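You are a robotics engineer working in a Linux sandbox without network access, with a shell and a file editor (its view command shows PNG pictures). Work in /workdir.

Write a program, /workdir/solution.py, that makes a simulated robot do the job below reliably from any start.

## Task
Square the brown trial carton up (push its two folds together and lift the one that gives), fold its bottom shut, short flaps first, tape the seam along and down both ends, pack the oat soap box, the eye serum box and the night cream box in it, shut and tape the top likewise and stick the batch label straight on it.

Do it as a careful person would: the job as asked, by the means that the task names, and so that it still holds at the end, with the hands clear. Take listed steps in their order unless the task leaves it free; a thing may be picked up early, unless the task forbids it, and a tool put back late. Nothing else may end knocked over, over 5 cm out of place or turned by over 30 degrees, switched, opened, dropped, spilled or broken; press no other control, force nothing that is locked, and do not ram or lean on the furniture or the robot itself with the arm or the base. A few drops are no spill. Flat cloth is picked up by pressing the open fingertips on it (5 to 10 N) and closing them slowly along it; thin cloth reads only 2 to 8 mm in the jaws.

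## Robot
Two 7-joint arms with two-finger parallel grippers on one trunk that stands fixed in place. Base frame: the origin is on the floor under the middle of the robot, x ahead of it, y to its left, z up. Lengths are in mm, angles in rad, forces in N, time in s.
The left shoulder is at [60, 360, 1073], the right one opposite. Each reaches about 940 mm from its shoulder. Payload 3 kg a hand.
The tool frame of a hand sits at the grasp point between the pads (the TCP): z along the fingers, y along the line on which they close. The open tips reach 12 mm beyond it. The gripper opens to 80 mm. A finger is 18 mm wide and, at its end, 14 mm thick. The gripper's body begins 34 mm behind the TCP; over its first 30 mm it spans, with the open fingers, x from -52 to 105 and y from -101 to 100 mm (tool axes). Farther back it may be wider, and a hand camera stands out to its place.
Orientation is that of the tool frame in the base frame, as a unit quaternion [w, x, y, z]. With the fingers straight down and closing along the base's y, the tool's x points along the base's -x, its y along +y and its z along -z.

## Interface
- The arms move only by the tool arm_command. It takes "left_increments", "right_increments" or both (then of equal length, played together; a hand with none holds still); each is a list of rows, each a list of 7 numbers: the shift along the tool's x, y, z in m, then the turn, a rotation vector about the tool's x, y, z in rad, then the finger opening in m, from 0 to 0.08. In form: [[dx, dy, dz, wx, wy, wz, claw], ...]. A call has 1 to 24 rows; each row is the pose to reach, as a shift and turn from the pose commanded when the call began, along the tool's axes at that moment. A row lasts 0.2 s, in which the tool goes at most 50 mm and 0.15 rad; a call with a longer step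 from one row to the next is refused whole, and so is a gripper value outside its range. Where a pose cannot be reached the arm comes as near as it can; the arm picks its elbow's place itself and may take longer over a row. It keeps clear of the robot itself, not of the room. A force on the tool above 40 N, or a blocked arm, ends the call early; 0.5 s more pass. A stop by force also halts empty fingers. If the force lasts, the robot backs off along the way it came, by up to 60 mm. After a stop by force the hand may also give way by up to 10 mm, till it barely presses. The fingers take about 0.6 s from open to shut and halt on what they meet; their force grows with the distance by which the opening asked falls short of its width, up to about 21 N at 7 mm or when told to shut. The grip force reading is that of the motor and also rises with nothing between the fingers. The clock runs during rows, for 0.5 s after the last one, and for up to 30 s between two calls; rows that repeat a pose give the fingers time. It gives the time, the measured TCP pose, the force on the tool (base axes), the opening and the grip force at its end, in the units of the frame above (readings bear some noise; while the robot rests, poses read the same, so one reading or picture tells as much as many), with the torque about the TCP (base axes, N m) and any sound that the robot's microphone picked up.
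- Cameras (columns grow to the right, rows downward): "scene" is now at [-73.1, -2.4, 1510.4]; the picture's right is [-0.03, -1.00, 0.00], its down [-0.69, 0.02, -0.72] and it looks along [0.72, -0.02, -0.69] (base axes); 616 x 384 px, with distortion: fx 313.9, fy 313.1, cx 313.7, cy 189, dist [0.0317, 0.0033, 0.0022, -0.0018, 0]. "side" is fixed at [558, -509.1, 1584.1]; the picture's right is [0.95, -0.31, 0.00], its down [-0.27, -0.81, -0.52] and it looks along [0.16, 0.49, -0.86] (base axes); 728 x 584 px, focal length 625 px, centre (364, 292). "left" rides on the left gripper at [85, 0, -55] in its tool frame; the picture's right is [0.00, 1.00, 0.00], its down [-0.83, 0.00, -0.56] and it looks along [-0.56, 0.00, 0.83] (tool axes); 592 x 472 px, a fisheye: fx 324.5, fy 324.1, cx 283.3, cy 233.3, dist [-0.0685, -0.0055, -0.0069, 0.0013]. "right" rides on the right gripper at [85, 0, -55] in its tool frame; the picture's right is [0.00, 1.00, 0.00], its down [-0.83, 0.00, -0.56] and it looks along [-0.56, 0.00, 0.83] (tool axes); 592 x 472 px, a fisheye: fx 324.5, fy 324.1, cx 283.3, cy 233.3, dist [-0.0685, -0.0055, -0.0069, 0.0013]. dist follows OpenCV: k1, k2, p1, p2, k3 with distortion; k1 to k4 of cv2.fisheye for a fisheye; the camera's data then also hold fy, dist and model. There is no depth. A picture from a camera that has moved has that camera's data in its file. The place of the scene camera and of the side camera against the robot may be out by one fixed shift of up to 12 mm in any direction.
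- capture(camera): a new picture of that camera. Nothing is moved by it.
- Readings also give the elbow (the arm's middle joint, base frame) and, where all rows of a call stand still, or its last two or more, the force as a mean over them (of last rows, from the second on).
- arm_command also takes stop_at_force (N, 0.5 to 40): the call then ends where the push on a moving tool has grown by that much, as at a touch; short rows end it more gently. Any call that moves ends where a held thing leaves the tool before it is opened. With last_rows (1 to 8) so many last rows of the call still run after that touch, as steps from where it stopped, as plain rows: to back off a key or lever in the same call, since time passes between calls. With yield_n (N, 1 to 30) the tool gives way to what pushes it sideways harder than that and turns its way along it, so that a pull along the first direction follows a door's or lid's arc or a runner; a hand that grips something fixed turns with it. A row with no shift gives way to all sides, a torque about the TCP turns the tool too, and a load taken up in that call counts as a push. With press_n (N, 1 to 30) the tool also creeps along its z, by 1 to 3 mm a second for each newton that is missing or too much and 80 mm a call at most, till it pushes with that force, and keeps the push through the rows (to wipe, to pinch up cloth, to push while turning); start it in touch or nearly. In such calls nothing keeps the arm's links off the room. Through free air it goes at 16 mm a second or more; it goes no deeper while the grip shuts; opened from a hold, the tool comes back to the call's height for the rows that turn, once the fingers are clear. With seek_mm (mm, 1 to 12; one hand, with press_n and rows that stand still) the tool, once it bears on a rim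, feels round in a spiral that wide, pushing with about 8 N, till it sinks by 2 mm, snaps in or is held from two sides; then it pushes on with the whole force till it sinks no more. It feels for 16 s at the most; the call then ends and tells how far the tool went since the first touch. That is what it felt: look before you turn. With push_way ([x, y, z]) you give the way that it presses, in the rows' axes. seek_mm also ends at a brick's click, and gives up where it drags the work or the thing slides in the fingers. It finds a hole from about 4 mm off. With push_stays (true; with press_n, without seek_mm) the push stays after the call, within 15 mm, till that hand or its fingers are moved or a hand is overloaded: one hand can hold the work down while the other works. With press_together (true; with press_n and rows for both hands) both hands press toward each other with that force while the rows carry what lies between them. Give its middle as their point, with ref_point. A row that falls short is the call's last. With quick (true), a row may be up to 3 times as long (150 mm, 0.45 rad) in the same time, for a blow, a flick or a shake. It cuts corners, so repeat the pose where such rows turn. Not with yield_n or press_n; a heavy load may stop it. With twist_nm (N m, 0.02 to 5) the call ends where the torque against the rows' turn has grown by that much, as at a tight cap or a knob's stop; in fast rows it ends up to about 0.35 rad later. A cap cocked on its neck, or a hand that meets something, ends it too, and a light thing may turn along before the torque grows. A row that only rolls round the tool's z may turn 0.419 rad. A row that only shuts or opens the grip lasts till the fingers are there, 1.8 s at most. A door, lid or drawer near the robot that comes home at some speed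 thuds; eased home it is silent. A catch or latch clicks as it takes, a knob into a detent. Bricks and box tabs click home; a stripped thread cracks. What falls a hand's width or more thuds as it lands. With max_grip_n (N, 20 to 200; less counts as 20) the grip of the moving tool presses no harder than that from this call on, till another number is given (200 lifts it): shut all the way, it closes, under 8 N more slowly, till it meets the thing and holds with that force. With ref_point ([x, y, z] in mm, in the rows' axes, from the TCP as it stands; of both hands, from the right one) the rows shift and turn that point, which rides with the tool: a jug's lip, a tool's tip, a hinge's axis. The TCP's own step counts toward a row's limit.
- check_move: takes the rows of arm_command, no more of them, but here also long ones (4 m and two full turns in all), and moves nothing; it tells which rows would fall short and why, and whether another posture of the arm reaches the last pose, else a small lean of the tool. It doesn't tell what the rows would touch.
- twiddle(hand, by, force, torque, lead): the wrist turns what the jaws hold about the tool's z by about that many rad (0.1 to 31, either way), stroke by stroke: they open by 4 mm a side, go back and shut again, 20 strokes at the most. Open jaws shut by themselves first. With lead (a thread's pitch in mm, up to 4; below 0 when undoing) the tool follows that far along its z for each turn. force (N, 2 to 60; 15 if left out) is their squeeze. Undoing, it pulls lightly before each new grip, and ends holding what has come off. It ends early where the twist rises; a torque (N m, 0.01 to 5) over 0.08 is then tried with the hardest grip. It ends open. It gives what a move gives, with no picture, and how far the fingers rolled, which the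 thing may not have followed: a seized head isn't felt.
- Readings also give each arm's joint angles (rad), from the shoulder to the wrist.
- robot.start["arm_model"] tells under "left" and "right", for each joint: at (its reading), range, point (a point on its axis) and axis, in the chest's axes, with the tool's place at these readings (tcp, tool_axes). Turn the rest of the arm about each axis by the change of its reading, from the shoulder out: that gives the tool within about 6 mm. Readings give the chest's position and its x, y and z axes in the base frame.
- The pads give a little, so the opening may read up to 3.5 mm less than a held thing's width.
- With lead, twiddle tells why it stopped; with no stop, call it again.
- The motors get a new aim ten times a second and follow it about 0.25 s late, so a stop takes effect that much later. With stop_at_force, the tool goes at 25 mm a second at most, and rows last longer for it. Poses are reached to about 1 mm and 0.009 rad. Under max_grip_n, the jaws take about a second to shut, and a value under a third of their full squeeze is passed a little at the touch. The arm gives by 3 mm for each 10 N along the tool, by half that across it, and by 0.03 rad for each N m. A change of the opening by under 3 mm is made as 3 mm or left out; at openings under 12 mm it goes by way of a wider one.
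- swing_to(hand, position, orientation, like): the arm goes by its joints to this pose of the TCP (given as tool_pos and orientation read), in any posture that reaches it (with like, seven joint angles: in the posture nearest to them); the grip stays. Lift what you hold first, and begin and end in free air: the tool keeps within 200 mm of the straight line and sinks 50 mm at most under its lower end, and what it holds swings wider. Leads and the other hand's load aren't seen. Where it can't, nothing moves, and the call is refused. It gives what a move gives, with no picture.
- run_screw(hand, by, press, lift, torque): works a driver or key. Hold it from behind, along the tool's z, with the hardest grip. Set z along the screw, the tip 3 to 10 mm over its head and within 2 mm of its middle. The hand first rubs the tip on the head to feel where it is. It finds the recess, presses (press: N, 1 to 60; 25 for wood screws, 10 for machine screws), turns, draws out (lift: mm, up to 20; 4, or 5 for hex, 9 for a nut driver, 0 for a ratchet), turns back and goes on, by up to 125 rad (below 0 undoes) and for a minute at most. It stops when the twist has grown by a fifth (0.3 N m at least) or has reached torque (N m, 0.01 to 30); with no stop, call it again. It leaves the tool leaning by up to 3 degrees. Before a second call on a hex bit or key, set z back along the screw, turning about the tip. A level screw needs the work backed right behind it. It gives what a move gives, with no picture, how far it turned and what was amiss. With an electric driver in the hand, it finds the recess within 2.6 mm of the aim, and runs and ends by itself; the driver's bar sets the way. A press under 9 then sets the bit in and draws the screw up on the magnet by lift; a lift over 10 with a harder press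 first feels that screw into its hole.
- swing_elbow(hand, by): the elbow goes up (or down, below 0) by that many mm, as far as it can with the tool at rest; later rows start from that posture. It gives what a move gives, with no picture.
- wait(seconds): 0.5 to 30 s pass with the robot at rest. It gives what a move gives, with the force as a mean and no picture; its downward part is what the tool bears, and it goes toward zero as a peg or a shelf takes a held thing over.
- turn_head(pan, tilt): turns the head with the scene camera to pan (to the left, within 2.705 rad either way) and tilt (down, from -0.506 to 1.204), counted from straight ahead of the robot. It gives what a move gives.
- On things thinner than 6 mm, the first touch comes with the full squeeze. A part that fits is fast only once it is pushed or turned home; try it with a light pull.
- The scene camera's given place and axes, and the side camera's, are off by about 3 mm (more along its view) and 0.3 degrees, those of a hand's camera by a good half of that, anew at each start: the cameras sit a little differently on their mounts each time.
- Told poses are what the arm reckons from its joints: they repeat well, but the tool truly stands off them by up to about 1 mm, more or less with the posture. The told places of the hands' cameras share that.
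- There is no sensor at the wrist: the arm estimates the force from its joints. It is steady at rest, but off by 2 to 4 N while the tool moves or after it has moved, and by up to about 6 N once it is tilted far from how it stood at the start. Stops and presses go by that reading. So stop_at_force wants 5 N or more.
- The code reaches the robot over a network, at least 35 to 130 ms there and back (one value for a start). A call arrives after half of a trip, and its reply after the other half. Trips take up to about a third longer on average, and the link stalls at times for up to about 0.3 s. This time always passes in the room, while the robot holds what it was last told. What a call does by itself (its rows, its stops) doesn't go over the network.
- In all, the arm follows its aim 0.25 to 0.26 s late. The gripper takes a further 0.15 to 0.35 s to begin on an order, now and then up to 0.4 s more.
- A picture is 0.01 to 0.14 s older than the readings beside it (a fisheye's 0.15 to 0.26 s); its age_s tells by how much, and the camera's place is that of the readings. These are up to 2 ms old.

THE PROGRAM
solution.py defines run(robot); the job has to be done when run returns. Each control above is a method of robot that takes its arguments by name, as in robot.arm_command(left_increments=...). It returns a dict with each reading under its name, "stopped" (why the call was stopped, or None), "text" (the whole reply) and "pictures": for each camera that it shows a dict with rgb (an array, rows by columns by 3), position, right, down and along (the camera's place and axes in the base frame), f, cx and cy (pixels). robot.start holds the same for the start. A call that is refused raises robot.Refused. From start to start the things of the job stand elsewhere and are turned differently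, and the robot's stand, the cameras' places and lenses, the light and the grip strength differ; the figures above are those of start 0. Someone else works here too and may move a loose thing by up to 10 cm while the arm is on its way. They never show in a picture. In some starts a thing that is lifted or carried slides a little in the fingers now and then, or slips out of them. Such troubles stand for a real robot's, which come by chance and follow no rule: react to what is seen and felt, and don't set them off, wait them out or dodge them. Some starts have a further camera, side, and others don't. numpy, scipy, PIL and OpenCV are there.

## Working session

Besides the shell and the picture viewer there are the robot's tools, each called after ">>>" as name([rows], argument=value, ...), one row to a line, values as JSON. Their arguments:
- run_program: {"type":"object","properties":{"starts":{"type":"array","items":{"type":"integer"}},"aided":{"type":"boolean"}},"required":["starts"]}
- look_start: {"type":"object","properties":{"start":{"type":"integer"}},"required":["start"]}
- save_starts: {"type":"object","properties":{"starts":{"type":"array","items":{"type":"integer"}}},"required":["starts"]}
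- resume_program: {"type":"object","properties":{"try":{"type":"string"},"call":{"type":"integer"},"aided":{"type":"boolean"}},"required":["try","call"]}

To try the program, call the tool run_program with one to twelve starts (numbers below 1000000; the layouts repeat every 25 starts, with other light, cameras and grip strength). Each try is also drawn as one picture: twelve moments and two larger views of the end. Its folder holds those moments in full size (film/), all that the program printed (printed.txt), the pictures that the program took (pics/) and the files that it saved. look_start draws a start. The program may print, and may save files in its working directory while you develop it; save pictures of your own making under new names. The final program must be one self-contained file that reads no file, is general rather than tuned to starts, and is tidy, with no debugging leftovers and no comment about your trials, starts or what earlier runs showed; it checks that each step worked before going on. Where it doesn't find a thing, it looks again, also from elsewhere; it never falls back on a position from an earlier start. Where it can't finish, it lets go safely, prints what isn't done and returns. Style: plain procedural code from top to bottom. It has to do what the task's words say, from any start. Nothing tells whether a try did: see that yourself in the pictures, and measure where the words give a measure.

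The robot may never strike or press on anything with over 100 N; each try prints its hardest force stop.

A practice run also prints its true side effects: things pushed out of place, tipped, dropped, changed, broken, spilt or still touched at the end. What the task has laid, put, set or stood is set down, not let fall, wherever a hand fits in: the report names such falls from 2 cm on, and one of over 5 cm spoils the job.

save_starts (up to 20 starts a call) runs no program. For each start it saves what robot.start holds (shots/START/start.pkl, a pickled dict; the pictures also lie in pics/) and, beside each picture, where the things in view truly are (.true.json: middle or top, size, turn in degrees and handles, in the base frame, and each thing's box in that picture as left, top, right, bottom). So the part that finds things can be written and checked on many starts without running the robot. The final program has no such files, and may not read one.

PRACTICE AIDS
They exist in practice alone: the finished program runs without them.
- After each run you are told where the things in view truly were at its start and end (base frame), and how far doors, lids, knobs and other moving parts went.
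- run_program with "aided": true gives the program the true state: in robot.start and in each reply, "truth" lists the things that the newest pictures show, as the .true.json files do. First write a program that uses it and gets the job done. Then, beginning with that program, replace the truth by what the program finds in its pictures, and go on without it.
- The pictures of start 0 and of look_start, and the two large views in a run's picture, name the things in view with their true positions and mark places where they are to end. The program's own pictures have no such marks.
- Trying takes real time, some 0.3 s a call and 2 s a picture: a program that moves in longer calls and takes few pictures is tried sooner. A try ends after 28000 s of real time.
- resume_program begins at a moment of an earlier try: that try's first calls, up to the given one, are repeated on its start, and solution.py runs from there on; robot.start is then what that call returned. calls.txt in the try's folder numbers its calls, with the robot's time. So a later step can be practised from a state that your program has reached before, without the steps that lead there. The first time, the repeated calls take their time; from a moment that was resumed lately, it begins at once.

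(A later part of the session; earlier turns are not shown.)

```bash
cd /workdir; cat > lg <<'E'
#!/bin/bash
d=$(ls -d /workdir/runs/${1:-[0-9]}* | tail -1); sed 's/| inside.*//; s/| C \[.*//; s/ [blfr]t=-\?[01]\b//g' $d/log.txt
E
chmod +x lg; ./lg
```

```text
> take_gun @184 t=378
    white [652.8 508.6 181.4] 0.95 ([652.0, 507.0, 805.0], -88.0, 0)
    white [646.7 506.1   2. ] 0.97 ([652.0, 507.0, 805.0], -88.0, 0)
    gun [717.7 643.1  10.4] 0.95 ([764.0, 669.0, 759.0], 10.0, 0)
    [nip] @199 l [717.7 643.5 778.2] e[0.  0.4 0.2] F[ 2.1 -0.4  1. ] g21.9
    gun [708.7 692.3  10.7] 0.95 ([755.0, 719.0, 759.0], 10.0, 0)
    [deep] @207 l [708.7 691.9 742.1] e[-0.  -0.4  1. ] F[-0.2 -0.4  2.1] g40.7
    [gun up] @209 l [708.6 692.  769.5] e[-0.1 -0.3 -0.5] F[ 0.9 -0.3 -3.8] g22.1
    fit [657.3  57.3  35.9] 0.979
    T  @215 bb=44 bw=91 fb=44 lb=90 lw=89 rb=90 rw=89 | mid [656.5  57.  856. ] az 36.1 
> tack_flaps @215 t=433
    [hold] @217 r [593.6  11.4 922. ] e[0.9 0.9 8. ] F[ 1.4  0.1 14.9] g68.3
    T  @218 bb=90 bw=91 fb=90 lb=90 lw=89 rb=90 rw=89 | mid [656.5  57.  856. ] az 36.1 
    [touch] @220 l [ 782.6  127.9 1076.4] e[0.4 0.3 2.5] F[ 1.9 -0.8  3.1] g22.1
    [touch] @220 r [593.6  11.4 922. ] e[0.9 0.9 8. ] F[ 1.8  0.  14.9] g68.3
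    T  @221 bb=90 bw=91 fb=90 lb=90 lw=89 rb=90 rw=89 | mid [656.5  57.  856. ] az 36.1 
    [far] @222 l [ 839.5  170.3 1069. ] e[-0.3  1.   1.2] F[ 0.3 -1.2  0.4] g21.9
    [far] @222 r [593.6  11.4 922. ] e[0.9 0.9 8. ] F[ 1.8 -0.3 14.8] g68.3
    T  @223 bb=90 bw=91 fb=90 lb=90 lw=89 rb=90 rw=89 | mid [656.5  57.  856. ] az 36.1 
   !! 224 stopped in row 24 (left hand): the force on the tool passed its limit at 42 N (the readings are from after the stop); the commanded pose is now the me
DEV EXC 224     ~~~~~~^^^^^^^^^^^^^^^^^^^^^^^^^^^^^^^^^^^^^^^^^^^^^^^^^^^^^^^^^^^^^^
  File "solution.py", line 204, in follow
    need(why is None, f"a move was stopped ({why})")
    ~~~~^^^^^^^^^^^^^^^^^^^^^^^^^^^^^^^^^^^^^^^^^^^^
  File "solution.py", line 149, in need
    raise RuntimeError(trouble)
RuntimeError: a move was stopped (stopped in row 24 (left hand): the force on the tool passed its limit at 42 N (the readings are from after the stop); the commanded pose is now the measured one)

END @224 t=456.8 real=123
```

```bash
cd /workdir/src; ls -la; wc -l *.py; cat a_motion.py
```

```text
total 92
drwxr-xr-x 2 agent agent  4096 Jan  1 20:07 .
drwxr-xr-x 9 agent agent  4096 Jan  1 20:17 ..
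-rw-r--r-- 1 agent agent  9967 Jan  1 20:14 a_motion.py
-rw-r--r-- 1 agent agent  2993 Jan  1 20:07 arms.py
-rw-r--r-- 1 agent agent 15972 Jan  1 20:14 b_vision.py
-rw-r--r-- 1 agent agent  6008 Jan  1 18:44 c_boxes.py
-rw-r--r-- 1 agent agent 11055 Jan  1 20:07 d_erect.py
-rw-r--r-- 1 agent agent  7437 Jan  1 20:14 e_tape.py
-rwxr-xr-x 1 agent agent  1215 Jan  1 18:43 mk.py
-rw-r--r-- 1 agent agent  1471 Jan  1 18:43 off.py
-rw-r--r-- 1 agent agent  4141 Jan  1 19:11 overlay.py
-rw-r--r-- 1 agent agent   167 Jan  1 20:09 trace.txt
-rw-r--r-- 1 agent agent   360 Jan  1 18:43 z_run.py
  261 a_motion.py
   52 arms.py
  313 b_vision.py
  140 c_boxes.py
  232 d_erect.py
  174 e_tape.py
   21 mk.py
   28 off.py
   82 overlay.py
   12 z_run.py
 1315 total
"""Erects, tapes, packs, shuts and labels a carton with two arms.

Lengths are in mm and angles in degrees, in the base frame. A pose is (position, rotation matrix).
A step that cannot be finished raises RuntimeError; run() then lets go and says what is left.
"""
import itertools
import re

import cv2
import numpy as np
from scipy.spatial.transform import Rotation

HANDS = ("left", "right")
X, Y, UP = np.eye(3)
TABLE = 730.0
TIP = 12.6                        # from the TCP to the ends of the fingers
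LENGTH, WIDTH = 223.0, 153.0      # the carton, from the middle of a wall to that of the opposite one
WALL, FLAP, CARD = 101.0, 75.0, 3.0
FLAT = 372.0                      # the flat carton, from fold to fold
FEEDER_TOP = TABLE + 75
ROLLER = np.array([-191.5, -32.5, -16.4])      # the middle of the tape gun's roller, in the axes of the hand that holds it
BOXES = {"oat soap box": ("orange", (80.0, 52.0, 30.0)),
         "eye serum box": ("teal", (100.0, 34.0, 34.0)),
         "night cream box": ("purple", (52.0, 52.0, 40.0))}
ELBOW_OUT = [-1.9, 0.83, 1.97, 2.27, -0.77, 1.36, 0.45]      # joint angles of an arm at rest
ELBOW_UP = [-0.15, -0.24, 0.0, 2.32, 0.0, 1.07, -0.15]

S = {}                            # the robot, its last reply, the poses and openings last asked, what is known


# ---------------------------------------------------------------- geometry

def vec(*numbers):
    return np.array(numbers, float)


def unit(v):
    return np.asarray(v, float) / np.linalg.norm(v)


def sin(degrees):
    return np.sin(np.radians(degrees))


def cos(degrees):
    return np.cos(np.radians(degrees))


def wrap(degrees, period=360.0):
    return (degrees + period / 2) % period - period / 2


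def heading(degrees):
    return vec(cos(degrees), sin(degrees), 0)


def azimuth(v):
    return np.degrees(np.arctan2(v[1], v[0]))


def level(p, z):
    return vec(p[0], p[1], z)


def turned(axis, degrees):
    return Rotation.from_rotvec(unit(axis) * np.radians(degrees)).as_matrix()


def axes(z, x):
    """Tool orientation with the fingers along z and the camera on the side of x."""
    z = unit(z)
    x = unit(x - z * np.dot(x, z))
    return np.column_stack([x, np.cross(z, x), z])


def facing(way, tilt=0.0):
    """Fingers down and the camera toward the azimuth way; the wrist leans that way by tilt."""
    return axes(-UP * cos(tilt) - heading(way) * sin(tilt), heading(way))


def by_tip(p, r):
    """The pose that has the ends of the fingers at p."""
    return p - TIP * r[:, 2], r


def shoulder(hand):
    return S["chest"] + vec(60, 360 if hand == "left" else -360, 0)


def in_reach(hand, pose):
    back = shoulder(hand) - (pose[0] - 207 * pose[1][:, 2])
    along = back @ pose[1][:, 2]
    return np.hypot(along, np.sqrt(back @ back - along ** 2) - 88) < 703


def roll_of(hand, pose):
    """How far the wrist is rolled from the middle of its range."""
    lean = Rotation.align_vectors([-UP], [pose[1][:, 2]])[0].as_matrix()
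    middle = azimuth(pose[0] - shoulder(hand)) + (135 if hand == "left" else 225)
    return wrap(azimuth(lean @ pose[1][:, 0]) - middle), middle, Rotation.from_matrix(lean.T).as_rotvec()


def can_take(hand, pose):
    return in_reach(hand, pose) and abs(roll_of(hand, pose)[0]) < 155


def drawn_back(pose, by):
    return pose[0] - by * pose[1][:, 2], pose[1]


def lattice(x0, x1, y0, y1, z0, z1):
    lines = [np.linspace(a, b, 2 + int(abs(b - a) / 14)) for a, b in ((x0, x1), (y0, y1), (z0, z1))]
    return np.stack(np.meshgrid(*lines), -1).reshape(-1, 3)


def hand_points(pose, opening):
    """Points that fill a hand: its body, the block behind it, the camera, the flange and the fingers."""
    parts = [(-20, 20, -101, 101, -105, -34), (-53, -30, -16, 16, -82, -44), (76, 111, -13, 13, -80, -48),
             (-44, 44, -44, 44, -150, -110)]
    for side in (-1, 1):
        parts += [(-9, 9, side * opening / 2, side * (opening / 2 + 14), -8, TIP),
                  (-9, 9, side * opening / 2, side * (opening / 2 + 27), -34, -15)]
    return pose[0] + np.vstack([lattice(*part) for part in parts]) @ pose[1].T


def room(points, blocks):
    """How far points stay from upright blocks, each given as (middle of its foot, azimuth, size)."""
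    return min([(np.abs((points - p - UP * size[2] / 2) @ turned(UP, yaw)) - vec(*size) / 2).max(1).min()
                for p, yaw, size in blocks], default=np.inf)


# ---------------------------------------------------------------- moving

def measured(hand):
    w, x, y, z = S["last"][hand + "_orientation"]
    return vec(*S["last"][hand + "_tool_pos"]), Rotation.from_quat([x, y, z, w]).as_matrix()


def force(hand):
    return vec(*S["last"][hand + "_wrist_force"])


def gap(hand):
    return S["last"][hand + "_finger_gap"]


def need(good, trouble):
    if not good:
        raise RuntimeError(trouble)


def blend(a, b, t):
    turn = Rotation.from_matrix(a[1].T @ b[1]).as_rotvec()
    return a[0] + (b[0] - a[0]) * t, a[1] @ Rotation.from_rotvec(turn * t).as_matrix()


def rows_for(paths, step, turn):
    """Cuts each hand's list of poses into the same number of short steps."""
    dense = {hand: [] for hand in paths}
    at = {hand: S["aim"][hand] for hand in paths}
    for k in range(max(map(len, paths.values()))):
        goal = {hand: path[min(k, len(path) - 1)] for hand, path in paths.items()}
        count = max(max(np.linalg.norm(goal[hand][0] - at[hand][0]) / step,
                        Rotation.from_matrix(at[hand][1].T @ goal[hand][1]).magnitude() / turn) for hand in paths)
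        count = max(1, int(np.ceil(count - 1e-6)))
        for hand in paths:
            dense[hand] += [blend(at[hand], goal[hand], (i + 1) / count) for i in range(count)]
        at = goal
    return dense


def attempt(paths, step=40.0, turn=0.13, claw=None, **options):
    """Moves hands through lists of poses, in step with each other. Returns why they stopped early, or None."""
    if claw is not None:
        S["claw"].update({hand: float(np.clip(claw, 0, 80)) for hand in paths})
    dense = rows_for(paths, step, turn)
    for first in range(0, len(next(iter(dense.values()))), 24):
        part = {hand: [S["aim"][hand]] + poses[first:first + 24] for hand, poses in dense.items()}
        rows = {hand + "_increments": [
            [*map(float, poses[0][1].T @ (p - poses[0][0]) / 1000),
             *map(float, Rotation.from_matrix(poses[0][1].T @ r).as_rotvec()), S["claw"][hand] / 1000]
            for p, r in poses[1:]] for hand, poses in part.items()}
        S["last"] = S["robot"].arm_command(**rows, **options)
        S["sounds"] += re.findall(r"\w+", " ".join(re.findall(r"heard:(.*)", S["last"]["text"])))
        why = S["last"]["stopped"] or ("out of reach" if "out of reach" in S["last"]["text"] else None)
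        for hand, poses in part.items():
            if why and "lies on the row's line" in why:
                row = int(re.search(r"row (\d+)", why).group(1))
                near = poses[max(0, row - 3):row + 1]
                fine = [blend(a, b, t) for a, b in zip(near, near[1:]) for t in np.linspace(0, 1, 41)]
                S["aim"][hand] = min(fine, key=lambda pose: np.linalg.norm(pose[0] - measured(hand)[0]))
            else:
                S["aim"][hand] = measured(hand) if why or "press_n" in options else poses[-1]
        if why:
            for hand in HANDS:
                if hand not in paths and "force" in why:
                    S["aim"][hand] = measured(hand)
            return why
    return None


def follow(paths, **options):
    why = attempt(paths, **options)
    need(why is None, f"a move was stopped ({why})")


def move(hand, p=None, r=None, **options):
    aim = S["aim"][hand]
    follow({hand: [(aim[0] if p is None else p, aim[1] if r is None else r)]}, **options)


def shift(hand, by, **options):
    move(hand, S["aim"][hand][0] + by, **options)


def both(pairs, **options):
    """Moves the two hands through a list of (left pose, right pose)."""
    follow({"left": [pair[0] for pair in pairs], "right": [pair[1] for pair in pairs]}, **options)


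def feel(hand, p, newtons=6.0):
    """Moves slowly toward p. Tells whether the hand met something on the way."""
    why = attempt({hand: [(p, S["aim"][hand][1])]}, step=5, stop_at_force=newtons)
    need(why is None or "force" in why, f"a move was stopped ({why})")
    return why is not None


def pause(seconds):
    S["last"] = S["robot"].wait(seconds=seconds)


def route(hand, pose, height):
    """Poses that lead up to a height, across and down to a pose, rolling the wrist the way that it can go."""
    start = S["aim"][hand]
    ends = [(level(p, max(p[2], height)), r) for p, r in (start, pose)]
    (roll0, middle0, lean0), (roll1, middle1, lean1) = roll_of(hand, ends[0]), roll_of(hand, ends[1])
    way0, way1 = middle0 + roll0, middle1 + roll1
    across = [(ends[0][0] + (ends[1][0] - ends[0][0]) * t,
               Rotation.from_rotvec(lean0 + (lean1 - lean0) * t).as_matrix() @ facing(way0 + (way1 - way0) * t))
              for t in (0.25, 0.5, 0.75)]
    for k, (p, r) in enumerate(across):
        while not in_reach(hand, (p, r)):
            p = p + 10 * unit(shoulder(hand) - p) * [1, 1, 0]
        across[k] = p, r
    return [ends[0], *across, ends[1], pose]


def travel(hand, pose, height, **options):
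    follow({hand: route(hand, pose, height)}, **options)


def travel_both(pair, height, **options):
    follow({hand: route(hand, pose, height) for hand, pose in zip(HANDS, pair)}, **options)


def rest(*hands, posture=ELBOW_UP):
    """Takes hands out of the way and brings their arms back to the same posture each time."""
    poses = {hand: (vec(520, 430 if hand == "left" else -430, 1080), facing(180)) for hand in hands}
    follow({hand: route(hand, pose, 1050) for hand, pose in poses.items()})
    for hand, (p, _) in poses.items():
        S["last"] = S["robot"].swing_to(hand=hand, position=p.tolist(), orientation=[0.0, 0.0, 1.0, 0.0], like=posture)
```

```bash
cd /workdir/src; cat e_tape.py; cat /tmp/code.py; cat overlay.py; cat trace.txt
```

```text
# ---------------------------------------------------------------- the tape gun

def find_left(what, locate, near):
    """Looks for the gun or the label with the left hand: where it is expected, where the head sees it, elsewhere."""
    for near in [near, "head", *[vec(x, S["edge"] + y, TABLE) for y in (1020, 880) for x in (720, 620)]]:
        if isinstance(near, str):
            rest("left")
            near = (locate(snapshot("scene")) or [None])[0]
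        found = None if near is None else locate(look_down("left", near, 980))
        if found:
            return found
    raise RuntimeError(f"the {what} was not found")


def find_label():
    S["label"] = find_left("batch label", locate_label, S.get("label", [None])[0])
    p, yaw = S["label"]
    S["feeder"] = level(p + 14 * heading(yaw), TABLE), yaw, (144, 118, FEEDER_TOP - TABLE)
    return p, yaw


def find_gun():
    S["gun"] = find_left("tape gun", locate_gun, S.get("gun", [None])[0])
    return S["gun"]


def on_handle(gun, z):
    return level(gun[0], z), facing(gun[1] + 180)


def holds_gun():
    return 17 < gap("left") < 27


def drag_gun(goal):
    """Nips the top of the gun's handle, with the hand above the feeder, and draws the gun over the table."""
    travel("left", on_handle(S["gun"], TABLE + 90), 930, claw=38)
    if not feel("left", on_handle(S["gun"], TABLE + 48)[0]):
        move("left", claw=0)
        show("nip", "left")  #DEV
        if holds_gun() and not attempt({"left": [on_handle(goal, TABLE + 48)]}, step=6, turn=0.04):
            S["gun"] = goal
    move("left", claw=38)
    shift("left", 50 * UP, step=20)


def free_place(gun):
    """The nearest place of the gun in which the hand gets down round its handle, clear of the feeder."""
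    for _, back, out in sorted((np.hypot(back, out), back, out) for back in range(0, 71, 10) for out in range(0, 111, 10)):
        place = gun[0] - back * heading(gun[1]) + out * heading(gun[1] + 90), gun[1]
        if (room(hand_points(on_handle(place, TABLE + TIP), 40), [S["feeder"]]) > 14
                and in_reach("left", on_handle((place[0] + 15 * unit(place[0] - shoulder("left")), place[1]), TABLE + TIP))):
            return place
    raise RuntimeError("there is no room for the hand round the tape gun's handle")


def gun_ready():
    """The way from above the table to where the gun waits, upright and clear of the carton."""
    return [(vec(650, 430, 1100), facing(190)), (vec(620, 340, 1150), axes(-Y, UP + 0.5 * X))]


def take_gun():
    """Takes the gun deep in the left hand, with the palm on its handle."""
    find_label()
    for _ in range(6):
        gun = find_gun()
        S.setdefault("gun home", gun)
        grasp = on_handle(gun, TABLE + TIP)
        if room(hand_points(grasp, 40), [S["feeder"]]) < 6 or not in_reach("left", grasp):
            drag_gun(free_place(gun))
            continue
        travel("left", on_handle(gun, TABLE + 90), 930, claw=40)
        feel("left", grasp[0] - 1.5 * UP)
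        show("deep", "left")  #DEV
        if measured("left")[0][2] < grasp[0][2] + 4.5:
            move("left", claw=0)
            if holds_gun() and not attempt({"left": [on_handle(gun, TABLE + 40)]}, step=6) and holds_gun():
                show("gun up", "left")  #DEV
                return follow({"left": [on_handle(gun, 900), *gun_ready()]}, turn=0.1)
        move("left", claw=40)
        move("left", *on_handle(gun, TABLE + 100), step=20)
    raise RuntimeError("the tape gun could not be picked up")


def lay_gun_down():
    follow({"left": [*gun_ready()[::-1], on_handle(S["gun"], 900), on_handle(S["gun"], TABLE + 100)]}, turn=0.1)
    follow({"left": [on_handle(S["gun"], TABLE + 35)]}, step=12)
    attempt({"left": [on_handle(S["gun"], TABLE + TIP + 1)]}, step=4)
    move("left", claw=40)
    shift("left", 90 * UP, step=20)


def return_gun():
    """Draws the gun back to where it lay at first."""
    home = S["gun home"]
    for _ in range(4):
        p, yaw = find_gun()
        if np.linalg.norm(p - home[0]) < 20 and abs(wrap(yaw - home[1])) < 8:
            return
        drag_gun((home[0] + 6 * heading(home[1] + 90), home[1]))
    raise RuntimeError("the tape gun is not back in its place")


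# ---------------------------------------------------------------- taping

def on_carton(along, across, z):
    """A point given along and across the seam, from the carton's middle."""
    middle, yaw = S["carton"]
    return level(middle + along * heading(yaw) + across * heading(yaw + 90), z)


def rolling(along, z, lean, across=0.0):
    """The pose that has the axle of the gun's roller over the seam and the gun leaning ahead by an angle."""
    ahead = heading(S["carton"][1])
    r = axes(np.cross(ahead, UP), ahead * sin(lean) + UP * cos(lean))
    return on_carton(along, across, z) - r @ ROLLER, r


def astride(z):
    """The pose that has the open right fingertips on both long flaps, at the near end of the seam."""
    return by_tip(on_carton(-78, 0, z), facing(S["carton"][1] + 180, 8))


def at_the_side(z):
    """The pose that has the right fingertips near the hinge of the right flap, with the hand clear of the gun."""
    return by_tip(on_carton(0, -57, z), facing(S["carton"][1] - 100, 45))


def roll_to_far_end(top, leg):
    """Rolls the tape on to the far end and down its wall, and tips the gun till its blade cuts."""
    end = (LENGTH + CARD) / 2
    corner = [rolling(end + 3 * sin(a), top + 7 * cos(a), 50 + a / 18) for a in (0, 30, 60, 90)]
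    follow({"left": [rolling(end - 20, top + 7, 48)]}, step=6)
    show("far"); peek()  #DEV
    follow({"left": corner + [rolling(end + 3, top - leg, 55)]}, step=4)
    show("down"); peek()  #DEV
    for lean in (45, 40, 35):
        follow({"left": [rolling(end + 4, top - leg, lean)]}, step=4)
        show("cut", "left")  #DEV
    follow({"left": [rolling(end + 30, top - leg + 10, 35), rolling(end + 30, top + 60, 35)]}, step=10)
    print("    sounds", S["sounds"]); peek(); S["sounds"] = []  #DEV


def tack_flaps(top):
    """Holds the long flaps down and tapes the far half of the seam, so that they stay shut by themselves."""
    travel("right", astride(top + 90), top + 150, claw=70)
    follow({"right": [astride(top + 60), astride(top - 7)]}, step=8)
    show("hold", "right"); peek()  #DEV
    follow({"left": [rolling(40, top + 110, 45, 120), rolling(30, top + 50, 45)]}, turn=0.1)
    follow({"left": [rolling(30, top + 7, 45)]}, step=5)
    show("touch"); peek()  #DEV
    roll_to_far_end(top, 45)
    follow({"right": [astride(top + 50)]}, step=15)
    peek("tacked")  #DEV


def tape_seam(top):
    """Runs one strip up the near end, along the seam and down the far end."""
    end = (LENGTH + CARD) / 2
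    travel("right", at_the_side(top + 50), top + 70, claw=0)
    follow({"right": [at_the_side(top - 3)]}, step=8)
    show("side", "right"); peek()  #DEV
    follow({"left": [rolling(0, top + 60, 20), rolling(-end - 35, top + 50, 20)]}, turn=0.1)
    follow({"left": [rolling(-end - 30, top - 40, 20)]}, step=15)
    show("before", "left"); peek()  #DEV
    follow({"left": [rolling(-end - 6, top - 40, 20)]}, step=4)
    show("touch"); peek()  #DEV
    corner = [rolling(-end - 6 * cos(a), top + 8 * sin(a), 20) for a in (0, 30, 60, 90)]
    follow({"left": corner + [rolling(-70, top + 8, 20)]}, step=4)
    show("on top"); peek()  #DEV
    roll_to_far_end(top, 62)
    follow({"right": [at_the_side(top + 50)]}, step=15)
rest(*HANDS); take_gun(); look_at_carton(907.5,44); tack_flaps(908.5); tape_seam(908.5); lay_gun_down()
mark("done")
rest("left"); look_at_carton(907.5,90)
look_from("right", on_carton(-300,0,1020), 216, 15)
rest("right")
look_from("left", on_carton(230,90,1020), 60, 15)
rest("left")


# ================= DEV OVERLAY =================
import pickle, base64, copy, zlib, traceback, time as _time, sys as _sys
np.set_printoptions(precision=1, suppress=True, linewidth=200)
D = {"n": 0, "marks": [], "T": {}, "depth": 0}
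class Proxy:
    def __init__(self, robot): self._r = robot; self.start = robot.start; self.Refused = robot.Refused
    def __getattr__(self, name):
        f = getattr(self._r, name)
        def call(**k):
            r = f(**k)
            D["n"] += 1
            if name == "capture":
                T = r.get("truth") or []
                if isinstance(T, dict): T = T["things"]
                D["new"] = {t["name"].replace("brown trial carton", "").strip() or "C": t for t in T}
                D["T"].update(D["new"])
                D.setdefault("truths", []).append((D["n"], k["camera"], D["new"]))
            else:
                open("joints.txt", "a").write(f"{D['n']} {name} " + " | ".join(f"{np.array(r[h + '_tool_pos'])} {np.round(np.degrees(r[h + '_joint angles'])).astype(int)} {np.round(r[h + '_elbow']).astype(int)}" for h in HANDS) + "\n")
                for l in r["text"].split("\n"):
                    if l.startswith("heard") and "rip" not in l: print("   **", D["n"], l[:100])
                if r.get("stopped") and "changed by as much" not in r["stopped"]: print("   !!", D["n"], r["stopped"][:150])
                if "out of reach" in r["text"]: print("   !!", D["n"], [l[:200] for l in r["text"].split("\n") if "out of reach" in l])
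            return r
        return call
def mark(name):
    D["marks"].append((name, D["n"], zlib.compress(pickle.dumps({k: v for k, v in S.items() if k not in ("robot", "last")}))))
def traced(name):
    f = globals()[name]
    def g(*a, **k):
        mark(name); print("  " * D["depth"] + f"> {name} @{D['n']} t={S['last']['time_s']:.0f}")
        D["depth"] += 1
        try: return f(*a, **k)
        finally: D["depth"] -= 1
    globals()[name] = g
def show(tag="", hands=HANDS):
    for h in ([hands] if isinstance(hands, str) else hands):
        p, R = measured(h)
        print(f"    [{tag}] @{D['n']} {h[0]} {p} e{p - S['aim'][h][0]} F{force(h)} g{gap(h)}")
def peek(tag="", *cams):
    if not PEEK: return
    for cam in cams or (("side",) if D.get("side") else ("scene",)):
        if cam != "side" or D.get("side"): S["robot"].capture(camera=cam)
    said(tag)
def said(tag=""):
    d = D.get("new", {})
    short = lambda n: "".join(w[0] for w in n.split()[:2])
    text = " ".join(f"{short(n)}={t['now']:.0f}" for n, t in sorted(d.items()) if "now" in t)
    for a, b in (("left wall", "right wall"),):
        if a in d and b in d:
            p, q = np.array(d[a]["centre"]), np.array(d[b]["centre"]); text += f" | mid {(p + q) / 2} az {azimuth(p - q):.1f}"
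    text += "".join(f" | {n} {t.get('centre', t.get('top'))} y{t['yaw']:.0f} t{t.get('tilt')}" for n, t in d.items() if n in ("C", "inside"))
    if d: print(f"    T {tag} @{D['n']}", text)
def true(name):
    t = D.get("new", {}).get(name)
    return t and (t.get("centre"), t.get("yaw"), t.get("tilt"))
for _n in TRACE: 
    if _n in globals(): traced(_n)
_run = run
def run(robot):
    t0 = _time.time()
    out = _sys.stdout; _sys.stdout = open("log.txt", "w", buffering=1)
    robot = Proxy(robot)
    D["side"] = "side" in robot.start.get("pictures", {})
    try:
        if SAVED:
            D["n"], D["side"], blob = pickle.loads(base64.b64decode(SAVED))
            S.update(pickle.loads(zlib.decompress(blob))); S.update(robot=robot, last=robot.start)
            if "left_tool_pos" not in S["last"]: pause(0.5)
        elif CODE: begin(robot)
        if CODE: exec(CODE, globals())
        else: _run(robot)
    except Exception:
        print("DEV EXC", D["n"], "".join(traceback.format_exc().splitlines(True)[-7:]))
    finally:
        mark("end")
        pickle.dump((D["side"], D["marks"], D.get("truths")), open("state.pkl", "wb"))
        print(f"END @{D['n']} t={S['last'].get('time_s')} real={_time.time() - t0:.0f}")
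        _sys.stdout.close(); _sys.stdout = out
        print("".join(l[:200] for l in open("log.txt").readlines()[-2:]))
survey park_boxes fetch_carton pop_open bend_square tumble slide_by_flap spread_long_flaps fold_short_flaps fold_long_flaps take_gun tack_flaps tape_seam lay_gun_down
```

```bash
cd /workdir/src; cat b_vision.py
```

```text
# ---------------------------------------------------------------- seeing

def project(picture, points):
    """Pixel places (column, row) of points, and whether they lie in the picture."""
    d = points - picture["position"]
    x, y, z = d @ picture["right"], d @ picture["down"], d @ picture["along"]
    k = picture.get("dist", np.zeros(5))
    if picture.get("model") == "fisheye":
        r = np.maximum(np.hypot(x, y), 1e-9)
        a = np.minimum(np.arctan2(r, z), 1.4)
        scale = a * (1 + k[0] * a**2 + k[1] * a**4 + k[2] * a**6 + k[3] * a**8) / r
        u, v = x * scale, y * scale
        clear = (a < 0.93) & (v < 0.24)      # inside the lens's circle and above the hand's own fingers
    else:
        x, y = np.clip(x / np.maximum(z, 1e-3), -3, 3), np.clip(y / np.maximum(z, 1e-3), -3, 3)
        r2 = x * x + y * y
        scale = 1 + k[0] * r2 + k[1] * r2**2 + k[4] * r2**3
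        u = x * scale + 2 * k[2] * x * y + k[3] * (r2 + 2 * x * x)
        v = y * scale + k[2] * (r2 + 2 * y * y) + 2 * k[3] * x * y
        clear = z > 0
    column, row = picture["f"] * u + picture["cx"], picture.get("fy", picture["f"]) * v + picture["cy"]
    rows, columns = picture["rgb"].shape[:2]
    return column, row, clear & (column >= 1) & (column < columns - 2) & (row >= 1) & (row < rows - 2)


def colours_at(picture, points):
    column, row, seen = project(picture, points)
    return cv2.remap(picture["rgb"], column.astype(np.float32), row.astype(np.float32), cv2.INTER_LINEAR), seen


def snapshot(camera):
    """A new picture, with the colour that the grey table has in it."""
    if camera != "scene":
        pause(0.5)
    picture = dict(S["robot"].capture(camera=camera)["pictures"][camera])
    return with_grey(picture)


def with_grey(picture):
    xs, ys = np.meshgrid(np.arange(610, 900, 4.0), np.arange(-550, 850, 4.0))
    rgb, seen = colours_at(picture, np.dstack([xs, ys, np.full_like(xs, TABLE)]))
    rgb = rgb[seen & (rgb.min(2) > 70)].astype(float)
    tint = 1 - rgb.min(1) / rgb.max(1)
    dull = rgb[tint <= np.percentile(tint, 10) + 0.08] if len(rgb) > 200 else np.full((1, 3), 150.0)
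    picture["grey"] = np.median(dull, axis=0)
    return picture


def chart(picture, origin, across, along, size, grain):
    """The picture redrawn on a plane round origin: columns run across, rows along, grain mm to a cell."""
    us, vs = [np.arange(-half, half + grain / 2, grain) for half in size]
    points = origin + us[None, :, None] * across + vs[:, None, None] * along
    rgb, seen = colours_at(picture, points)
    rgb = (cv2.GaussianBlur(rgb.astype(np.float32), (0, 0), 0.8) + 4) / (picture["grey"] + 4)
    return {"eye": vec(*picture["position"]), "points": points, "seen": seen, "grain": grain, "across": across,
            "along": along, "light": rgb.mean(2), "red": np.log(rgb[..., 0] / rgb[..., 1]),
            "yellow": np.log(rgb[..., 1] / rgb[..., 2])}


def from_above(picture, middle, size, grain, z=TABLE):
    """A chart of the level plane z, round the place where middle shows against that plane."""
    eye = vec(*picture["position"])
    return chart(picture, eye + (middle - eye) * (z - eye[2]) / (middle[2] - eye[2]), X, Y, size, grain)


def tinted(view, colour):
    red, yellow, lit = view["red"], view["yellow"], view["seen"] & (view["light"] > 0.16)
    return lit & {"brown": (red * 0.5 + yellow * 0.87 > 0.22) & (yellow > 0.15) & (red > 0.05),
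                  "orange": (red > 0.2) & (red - 0.5 * yellow > 0.1) & (yellow > 0.08),
                  "teal": (red < -0.2) & (yellow > 0.3 * red),
                  "purple": (yellow < -0.17) & (red > 0.06),
                  "blue": (yellow < -0.12) & (red < -0.07) & (yellow < 0.45 * red),
                  "grey": np.hypot(red, yellow) < 0.15,
                  "white": (np.hypot(red, yellow) < 0.2) & (view["light"] > 1.2)}[colour]


def patches(view, mask, join=0.0, least=100.0):
    """The parts of a mask, largest first; those less than join apart count as one."""
    mask = cv2.morphologyEx(mask.astype(np.uint8), cv2.MORPH_OPEN, np.ones((2, 2), np.uint8))
    size = 2 * int(join / view["grain"] / 2) + 1
    count, labels = cv2.connectedComponents(
        cv2.dilate(mask, cv2.getStructuringElement(cv2.MORPH_ELLIPSE, (size, size))))
    areas = np.bincount(labels[mask > 0], minlength=count) * view["grain"] ** 2
    return [(labels == k) & (mask > 0) for k in np.argsort(-areas) if k and areas[k] >= least]


def filled(mask):
    """The convex outline of a mask, filled."""
    hull = cv2.convexHull(cv2.findNonZero(mask.astype(np.uint8)))
    return cv2.fillConvexPoly(np.zeros(mask.shape, np.uint8), hull, 1) > 0


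def raised(view, point, z):
    """Where the line of sight through a point of a chart passes the height z."""
    return view["eye"] + (point - view["eye"]) * (z - view["eye"][2]) / (point[2] - view["eye"][2])


def shadow(view, parts):
    """The cells of a chart that convex parts, each given by its corners, would hide."""
    eye, corner = view["eye"], view["points"][0, 0]
    normal = np.cross(view["across"], view["along"])
    image = np.zeros(view["seen"].shape, np.uint8)
    for part in parts:
        d = part - eye
        d = eye - corner + d * ((corner - eye) @ normal / (d @ normal))[:, None]
        cells = np.clip(np.column_stack([d @ view["across"], d @ view["along"]]) / view["grain"], -9000, 9000)
        cv2.fillConvexPoly(image, cv2.convexHull(np.round(cells * 16).astype(np.int32)), 255, cv2.LINE_AA, 4)
    return cv2.erode(image, np.ones((3, 3), np.uint8)) / np.float32(510) + image / np.float32(510)


def fit(view, mask, trusted, shape, guess, blurs=(12, 5, 2)):
    """The numbers for which shape(*numbers) best covers a mask, and the share of the two that then agrees."""
    numbers, target = vec(*guess), mask.astype(np.float32)
    for blur in blurs:
        def misfit(values):
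            return cv2.GaussianBlur((shadow(view, shape(*values)) - target) * trusted, (0, 0),
                                    blur / view["grain"])[::2, ::2].ravel()
        for _ in range(8):
            now = misfit(numbers)
            slopes = np.column_stack([(misfit(numbers + d) - now) / 0.7 for d in 0.7 * np.eye(len(numbers))])
            change = -np.linalg.solve(slopes.T @ slopes + 1e-3 * np.eye(len(numbers)), slopes.T @ now)
            numbers += change / max(1.0, np.abs(change).max() / (2 * blur))
            if np.abs(change).max() < 0.04 * blur:
                break
    drawn = shadow(view, shape(*numbers)) > 0.5
    return numbers, (drawn & mask & trusted).sum() / max(1, ((drawn | mask) & trusted).sum())


def block(x, y, yaw, size, bottom=TABLE):
    """The corners of an upright block."""
    return np.array([vec(x, y, bottom + c * size[2]) + heading(yaw) * a * size[0] + heading(yaw + 90) * b * size[1]
                     for a in (-0.5, 0.5) for b in (-0.5, 0.5) for c in (0, 1)])


def over_table(view, margin=8.0):
    points = view["points"]
    return view["seen"] & (points[..., 0] > S["front"] + margin) & (points[..., 1] > S["edge"] + margin)


def look_down(hand, p, height, way=180.0):
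    """A picture of the hand's camera from above p, or from as near to there as the arm reaches."""
    pose = level(p, height), facing(way)
    while not in_reach(hand, pose):
        pose = pose[0] + 10 * unit(shoulder(hand) - pose[0]) * [1, 1, 0], pose[1]
    travel(hand, pose, height)
    return snapshot(hand)


def overview(picture):
    return chart(picture, vec(760, 150, TABLE), X, Y, (300, 800), 3.0)


def table_edges(picture):
    """The x of the table's front edge and the y of its right edge."""
    view = overview(picture)
    bare = tinted(view, "grey") & (view["light"] > 0.6)
    xs, ys = view["points"][0, :, 0], view["points"][:, 0, 1]
    rise = np.cumsum(bare[(ys > -330) & (ys < 620)].mean(0)[::-1] - 0.22)[::-1]
    front = xs[np.argmax(rise)]
    rise = np.cumsum(bare[ys < 0][:, (xs > front + 20) & (xs < front + 300)].mean(1)[::-1] - 0.4)[::-1]
    return front, ys[np.argmax(rise)]


def spot_box(picture, name):
    """Roughly where a box lies, from a picture of the whole table; None if it does not show."""
    colour, size = BOXES[name]
    view = overview(picture)
    mask = tinted(view, colour) & over_table(view, -10) & (view["points"][..., 0] < 990)
    found = [raised(view, view["points"][part].mean(0), TABLE + 0.8 * size[2]) for part in patches(view, mask, 30, 400)]
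    found = [p for p in found if p[1] < S["edge"] + 750]
    return found[0] if found else None


def locate_box(picture, name, near):
    """A box as (middle of its foot, azimuth of its length, size as it lies); None if it does not show in full."""
    colour, (length, width, height) = BOXES[name]
    view = from_above(picture, level(near, TABLE + height), (200, 200), 1.25)
    found = patches(view, tinted(view, colour) & over_table(view, -30), 36, 400)
    if not found:
        return None
    mask = filled(found[0])
    middle = raised(view, view["points"][mask].mean(0), TABLE + height / 2)
    (_, _), (a, b), slant = cv2.minAreaRect(cv2.findNonZero(mask.astype(np.uint8)))
    tries = []
    for size, doubt in (((length, width, height), 0.0), ((length, height, width), 0.03)):
        for more in (0, 45, 90, 135) if length == width else (90 * (a < b),):
            (x, y, yaw), share = fit(view, mask, view["seen"], lambda x, y, yaw: [block(x, y, yaw, size)],
                                     (*middle[:2], slant + more), (5, 2))
            if view["seen"][shadow(view, [block(x, y, yaw, size)]) > 0.5].mean() > 0.9:
                tries.append((share - doubt, (vec(x, y, TABLE), yaw, size)))
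        if tries and max(share for share, _ in tries) > 0.9:
            break
    share, box = max(tries, key=lambda result: result[0], default=(0, None))
    return box if share > 0.8 else None


def carton_mask(view, near, within):
    """The brown patch that is the carton, with its holes and slits closed."""
    around = np.linalg.norm(view["points"][..., :2] - near[:2], axis=2) < within
    brown = (tinted(view, "brown") & over_table(view) & around).astype(np.uint8)
    size = 2 * int(4 / view["grain"]) + 1
    brown = cv2.morphologyEx(brown, cv2.MORPH_CLOSE, np.ones((size, size), np.uint8))
    found = patches(view, brown, 0, 8000)
    if not found:
        return None
    outline = cv2.findContours(found[0].astype(np.uint8), cv2.RETR_EXTERNAL, cv2.CHAIN_APPROX_SIMPLE)[0]
    return cv2.drawContours(np.zeros(brown.shape, np.uint8), outline, -1, 1, -1) > 0


def locate_flat(picture):
    """The middle of the flat carton and the azimuth from its right fold to its left; None if it does not show."""
    view = overview(picture)
    mask = carton_mask(view, vec(720, S["edge"] + 550), 520)
    if mask is None:
        return None
    middle = view["points"][mask].mean(0)
    slant = wrap(cv2.minAreaRect(cv2.findNonZero(mask.astype(np.uint8)))[2], 90) + 90
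    view = chart(picture, middle, X, Y, (230, 260), 2.0)
    mask = carton_mask(view, middle, 260)
    if mask is None:
        return None
    size = (FLAT, WALL + 2 * FLAP - 1, 8)
    (x, y, yaw), share = fit(view, mask, over_table(view), lambda x, y, yaw: [block(x, y, yaw, size)],
                             (*middle[:2], slant))
    return (vec(x, y, TABLE), yaw) if share > 0.9 else None


def look_from(hand, eye, way=0.0, tilt=-21.0):
    """A picture taken with the hand's camera at eye; by default it looks straight down."""
    r = facing(way, tilt)
    pose = eye - r @ vec(85, 0, -55), r
    travel(hand, pose, max(pose[0][2] - 60, S["clear"]))
    return snapshot(hand)


def fit_carton(picture, corners, guess):
    """Fits the outline of corners(x, y, ...) to that of the carton against the bare table. None if it does not fit."""
    view = chart(picture, vec(720, guess[1], TABLE), X, Y, (180, 380), 1.6)
    trusted = over_table(view, 14) & (view["points"][..., 0] < 872) & (view["points"][..., 1] > S["edge"] + 115)
    found = patches(view, tinted(view, "brown") & trusted, 8, 8000)
    if not found:
        return None
    numbers, share = fit(view, filled(found[0]), trusted, lambda *values: [corners(*values)], guess, (24, 10, 4, 2))
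    print("    fit", numbers, round(share, 3)); said()  #DEV
    return numbers if share > 0.96 else None


def lying_tube(x, y, yaw, angle):
    """The corners of the open carton on its side, its end walls at an angle to the table."""
    lean = (WIDTH * cos(angle) / 2) * heading(yaw)
    bottom = block(x, y, yaw, (LENGTH + CARD - 1, WALL + 2 * FLAP - 4, 0))
    return np.vstack([bottom + lean, bottom - lean + UP * (WIDTH * sin(angle) + CARD)])


def standing_carton(x, y, yaw, hinge, bend):
    """The corners of the carton on one end, with the long flaps at its other end bent inward by an angle."""
    flaps = (LENGTH - 1, WIDTH + CARD - 2 * FLAP * sin(bend), hinge + FLAP * cos(bend) - TABLE)
    return np.vstack([block(x, y, yaw, (LENGTH + CARD, WIDTH + CARD, hinge - TABLE)), block(x, y, yaw, flaps)])


def blue_parts(x, y, yaw):
    """The corners of the tape gun's handle and hub; (x, y) is where the hand takes the handle."""
    hub = vec(x, y, TABLE + 55) + 88 * heading(yaw) + 25.5 * heading(yaw + 90)
    return [block(*(vec(x, y, 0) - 37 * heading(yaw))[:2], yaw, (127, 21, 30), TABLE + 16),
            np.array([hub + 36 * heading(way) for way in range(0, 360, 20)])]


def locate_gun(picture, least=0.8):
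    """Where the tape gun's handle is to be taken, and its azimuth toward the roll; None if it does not show."""
    view = chart(picture, vec(750, S["edge"] + 980, TABLE + 50), X, Y, (260, 280), 1.25)
    mask = tinted(view, "blue")
    parts = [filled(part) for part in patches(view, mask, 4, 1500)[:4]]
    for hub, handle in itertools.permutations(parts, 2):
        p, q = view["points"][hub].mean(0), view["points"][handle].mean(0)
        stretch = [max(size) / min(size) for size in (cv2.minAreaRect(cv2.findNonZero(part.astype(np.uint8)))[1]
                                                      for part in (hub, handle))]
        if stretch[0] < 1.6 < stretch[1] and 100 < np.linalg.norm(p - q) < 160:
            yaw = azimuth(p - q) - 11.5
            (x, y, yaw), share = fit(view, hub | handle, view["seen"], blue_parts,
                                     (*(q + 37 * heading(yaw))[:2], yaw), (5, 2))
            print("    gun", vec(x, y, yaw), round(share, 2), true("blue tape gun"))  #DEV
            if share > least:
                return vec(x, y, TABLE), yaw
    return None


def white_oblong(view, size):
    """The middle and the azimuth, to within half a turn, of a white oblong in a level chart; None if there is none."""
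    for part in patches(view, tinted(view, "white"), 0, 2000)[:4]:
        outline = cv2.findContours(part.astype(np.uint8), cv2.RETR_EXTERNAL, cv2.CHAIN_APPROX_SIMPLE)[0]
        solid = cv2.drawContours(np.zeros(part.shape, np.uint8), outline, -1, 1, -1)
        mask = cv2.morphologyEx(solid, cv2.MORPH_OPEN, cv2.getStructuringElement(cv2.MORPH_ELLIPSE, (13, 13))) > 0
        if mask.any():
            _, (a, b), slant = cv2.minAreaRect(cv2.findNonZero(mask.astype(np.uint8)))
            middle = view["points"][filled(mask)].mean(0)
            (x, y, yaw), share = fit(view, filled(mask), view["seen"], lambda x, y, yaw: [block(x, y, yaw, size, middle[2])],
                                     (*middle[:2], slant + 90 * (a < b)), (4, 2))
            print("    white", vec(x, y, yaw), round(share, 2), true("batch label"))  #DEV
            if share > 0.85:
                return vec(x, y, middle[2]), yaw
    return None


def locate_label(picture):
    """The middle of the label on its feeder and the azimuth from its free end inward; None if it does not show."""
    view = chart(picture, vec(700, S["edge"] + 870, FEEDER_TOP), X, Y, (220, 220), 1.0)
    found = white_oblong(view, (100, 76, 0))
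    if found is None:
        return None
    yaw = wrap(found[1], 180)
    return found[0] + 6 * heading(yaw), yaw
```

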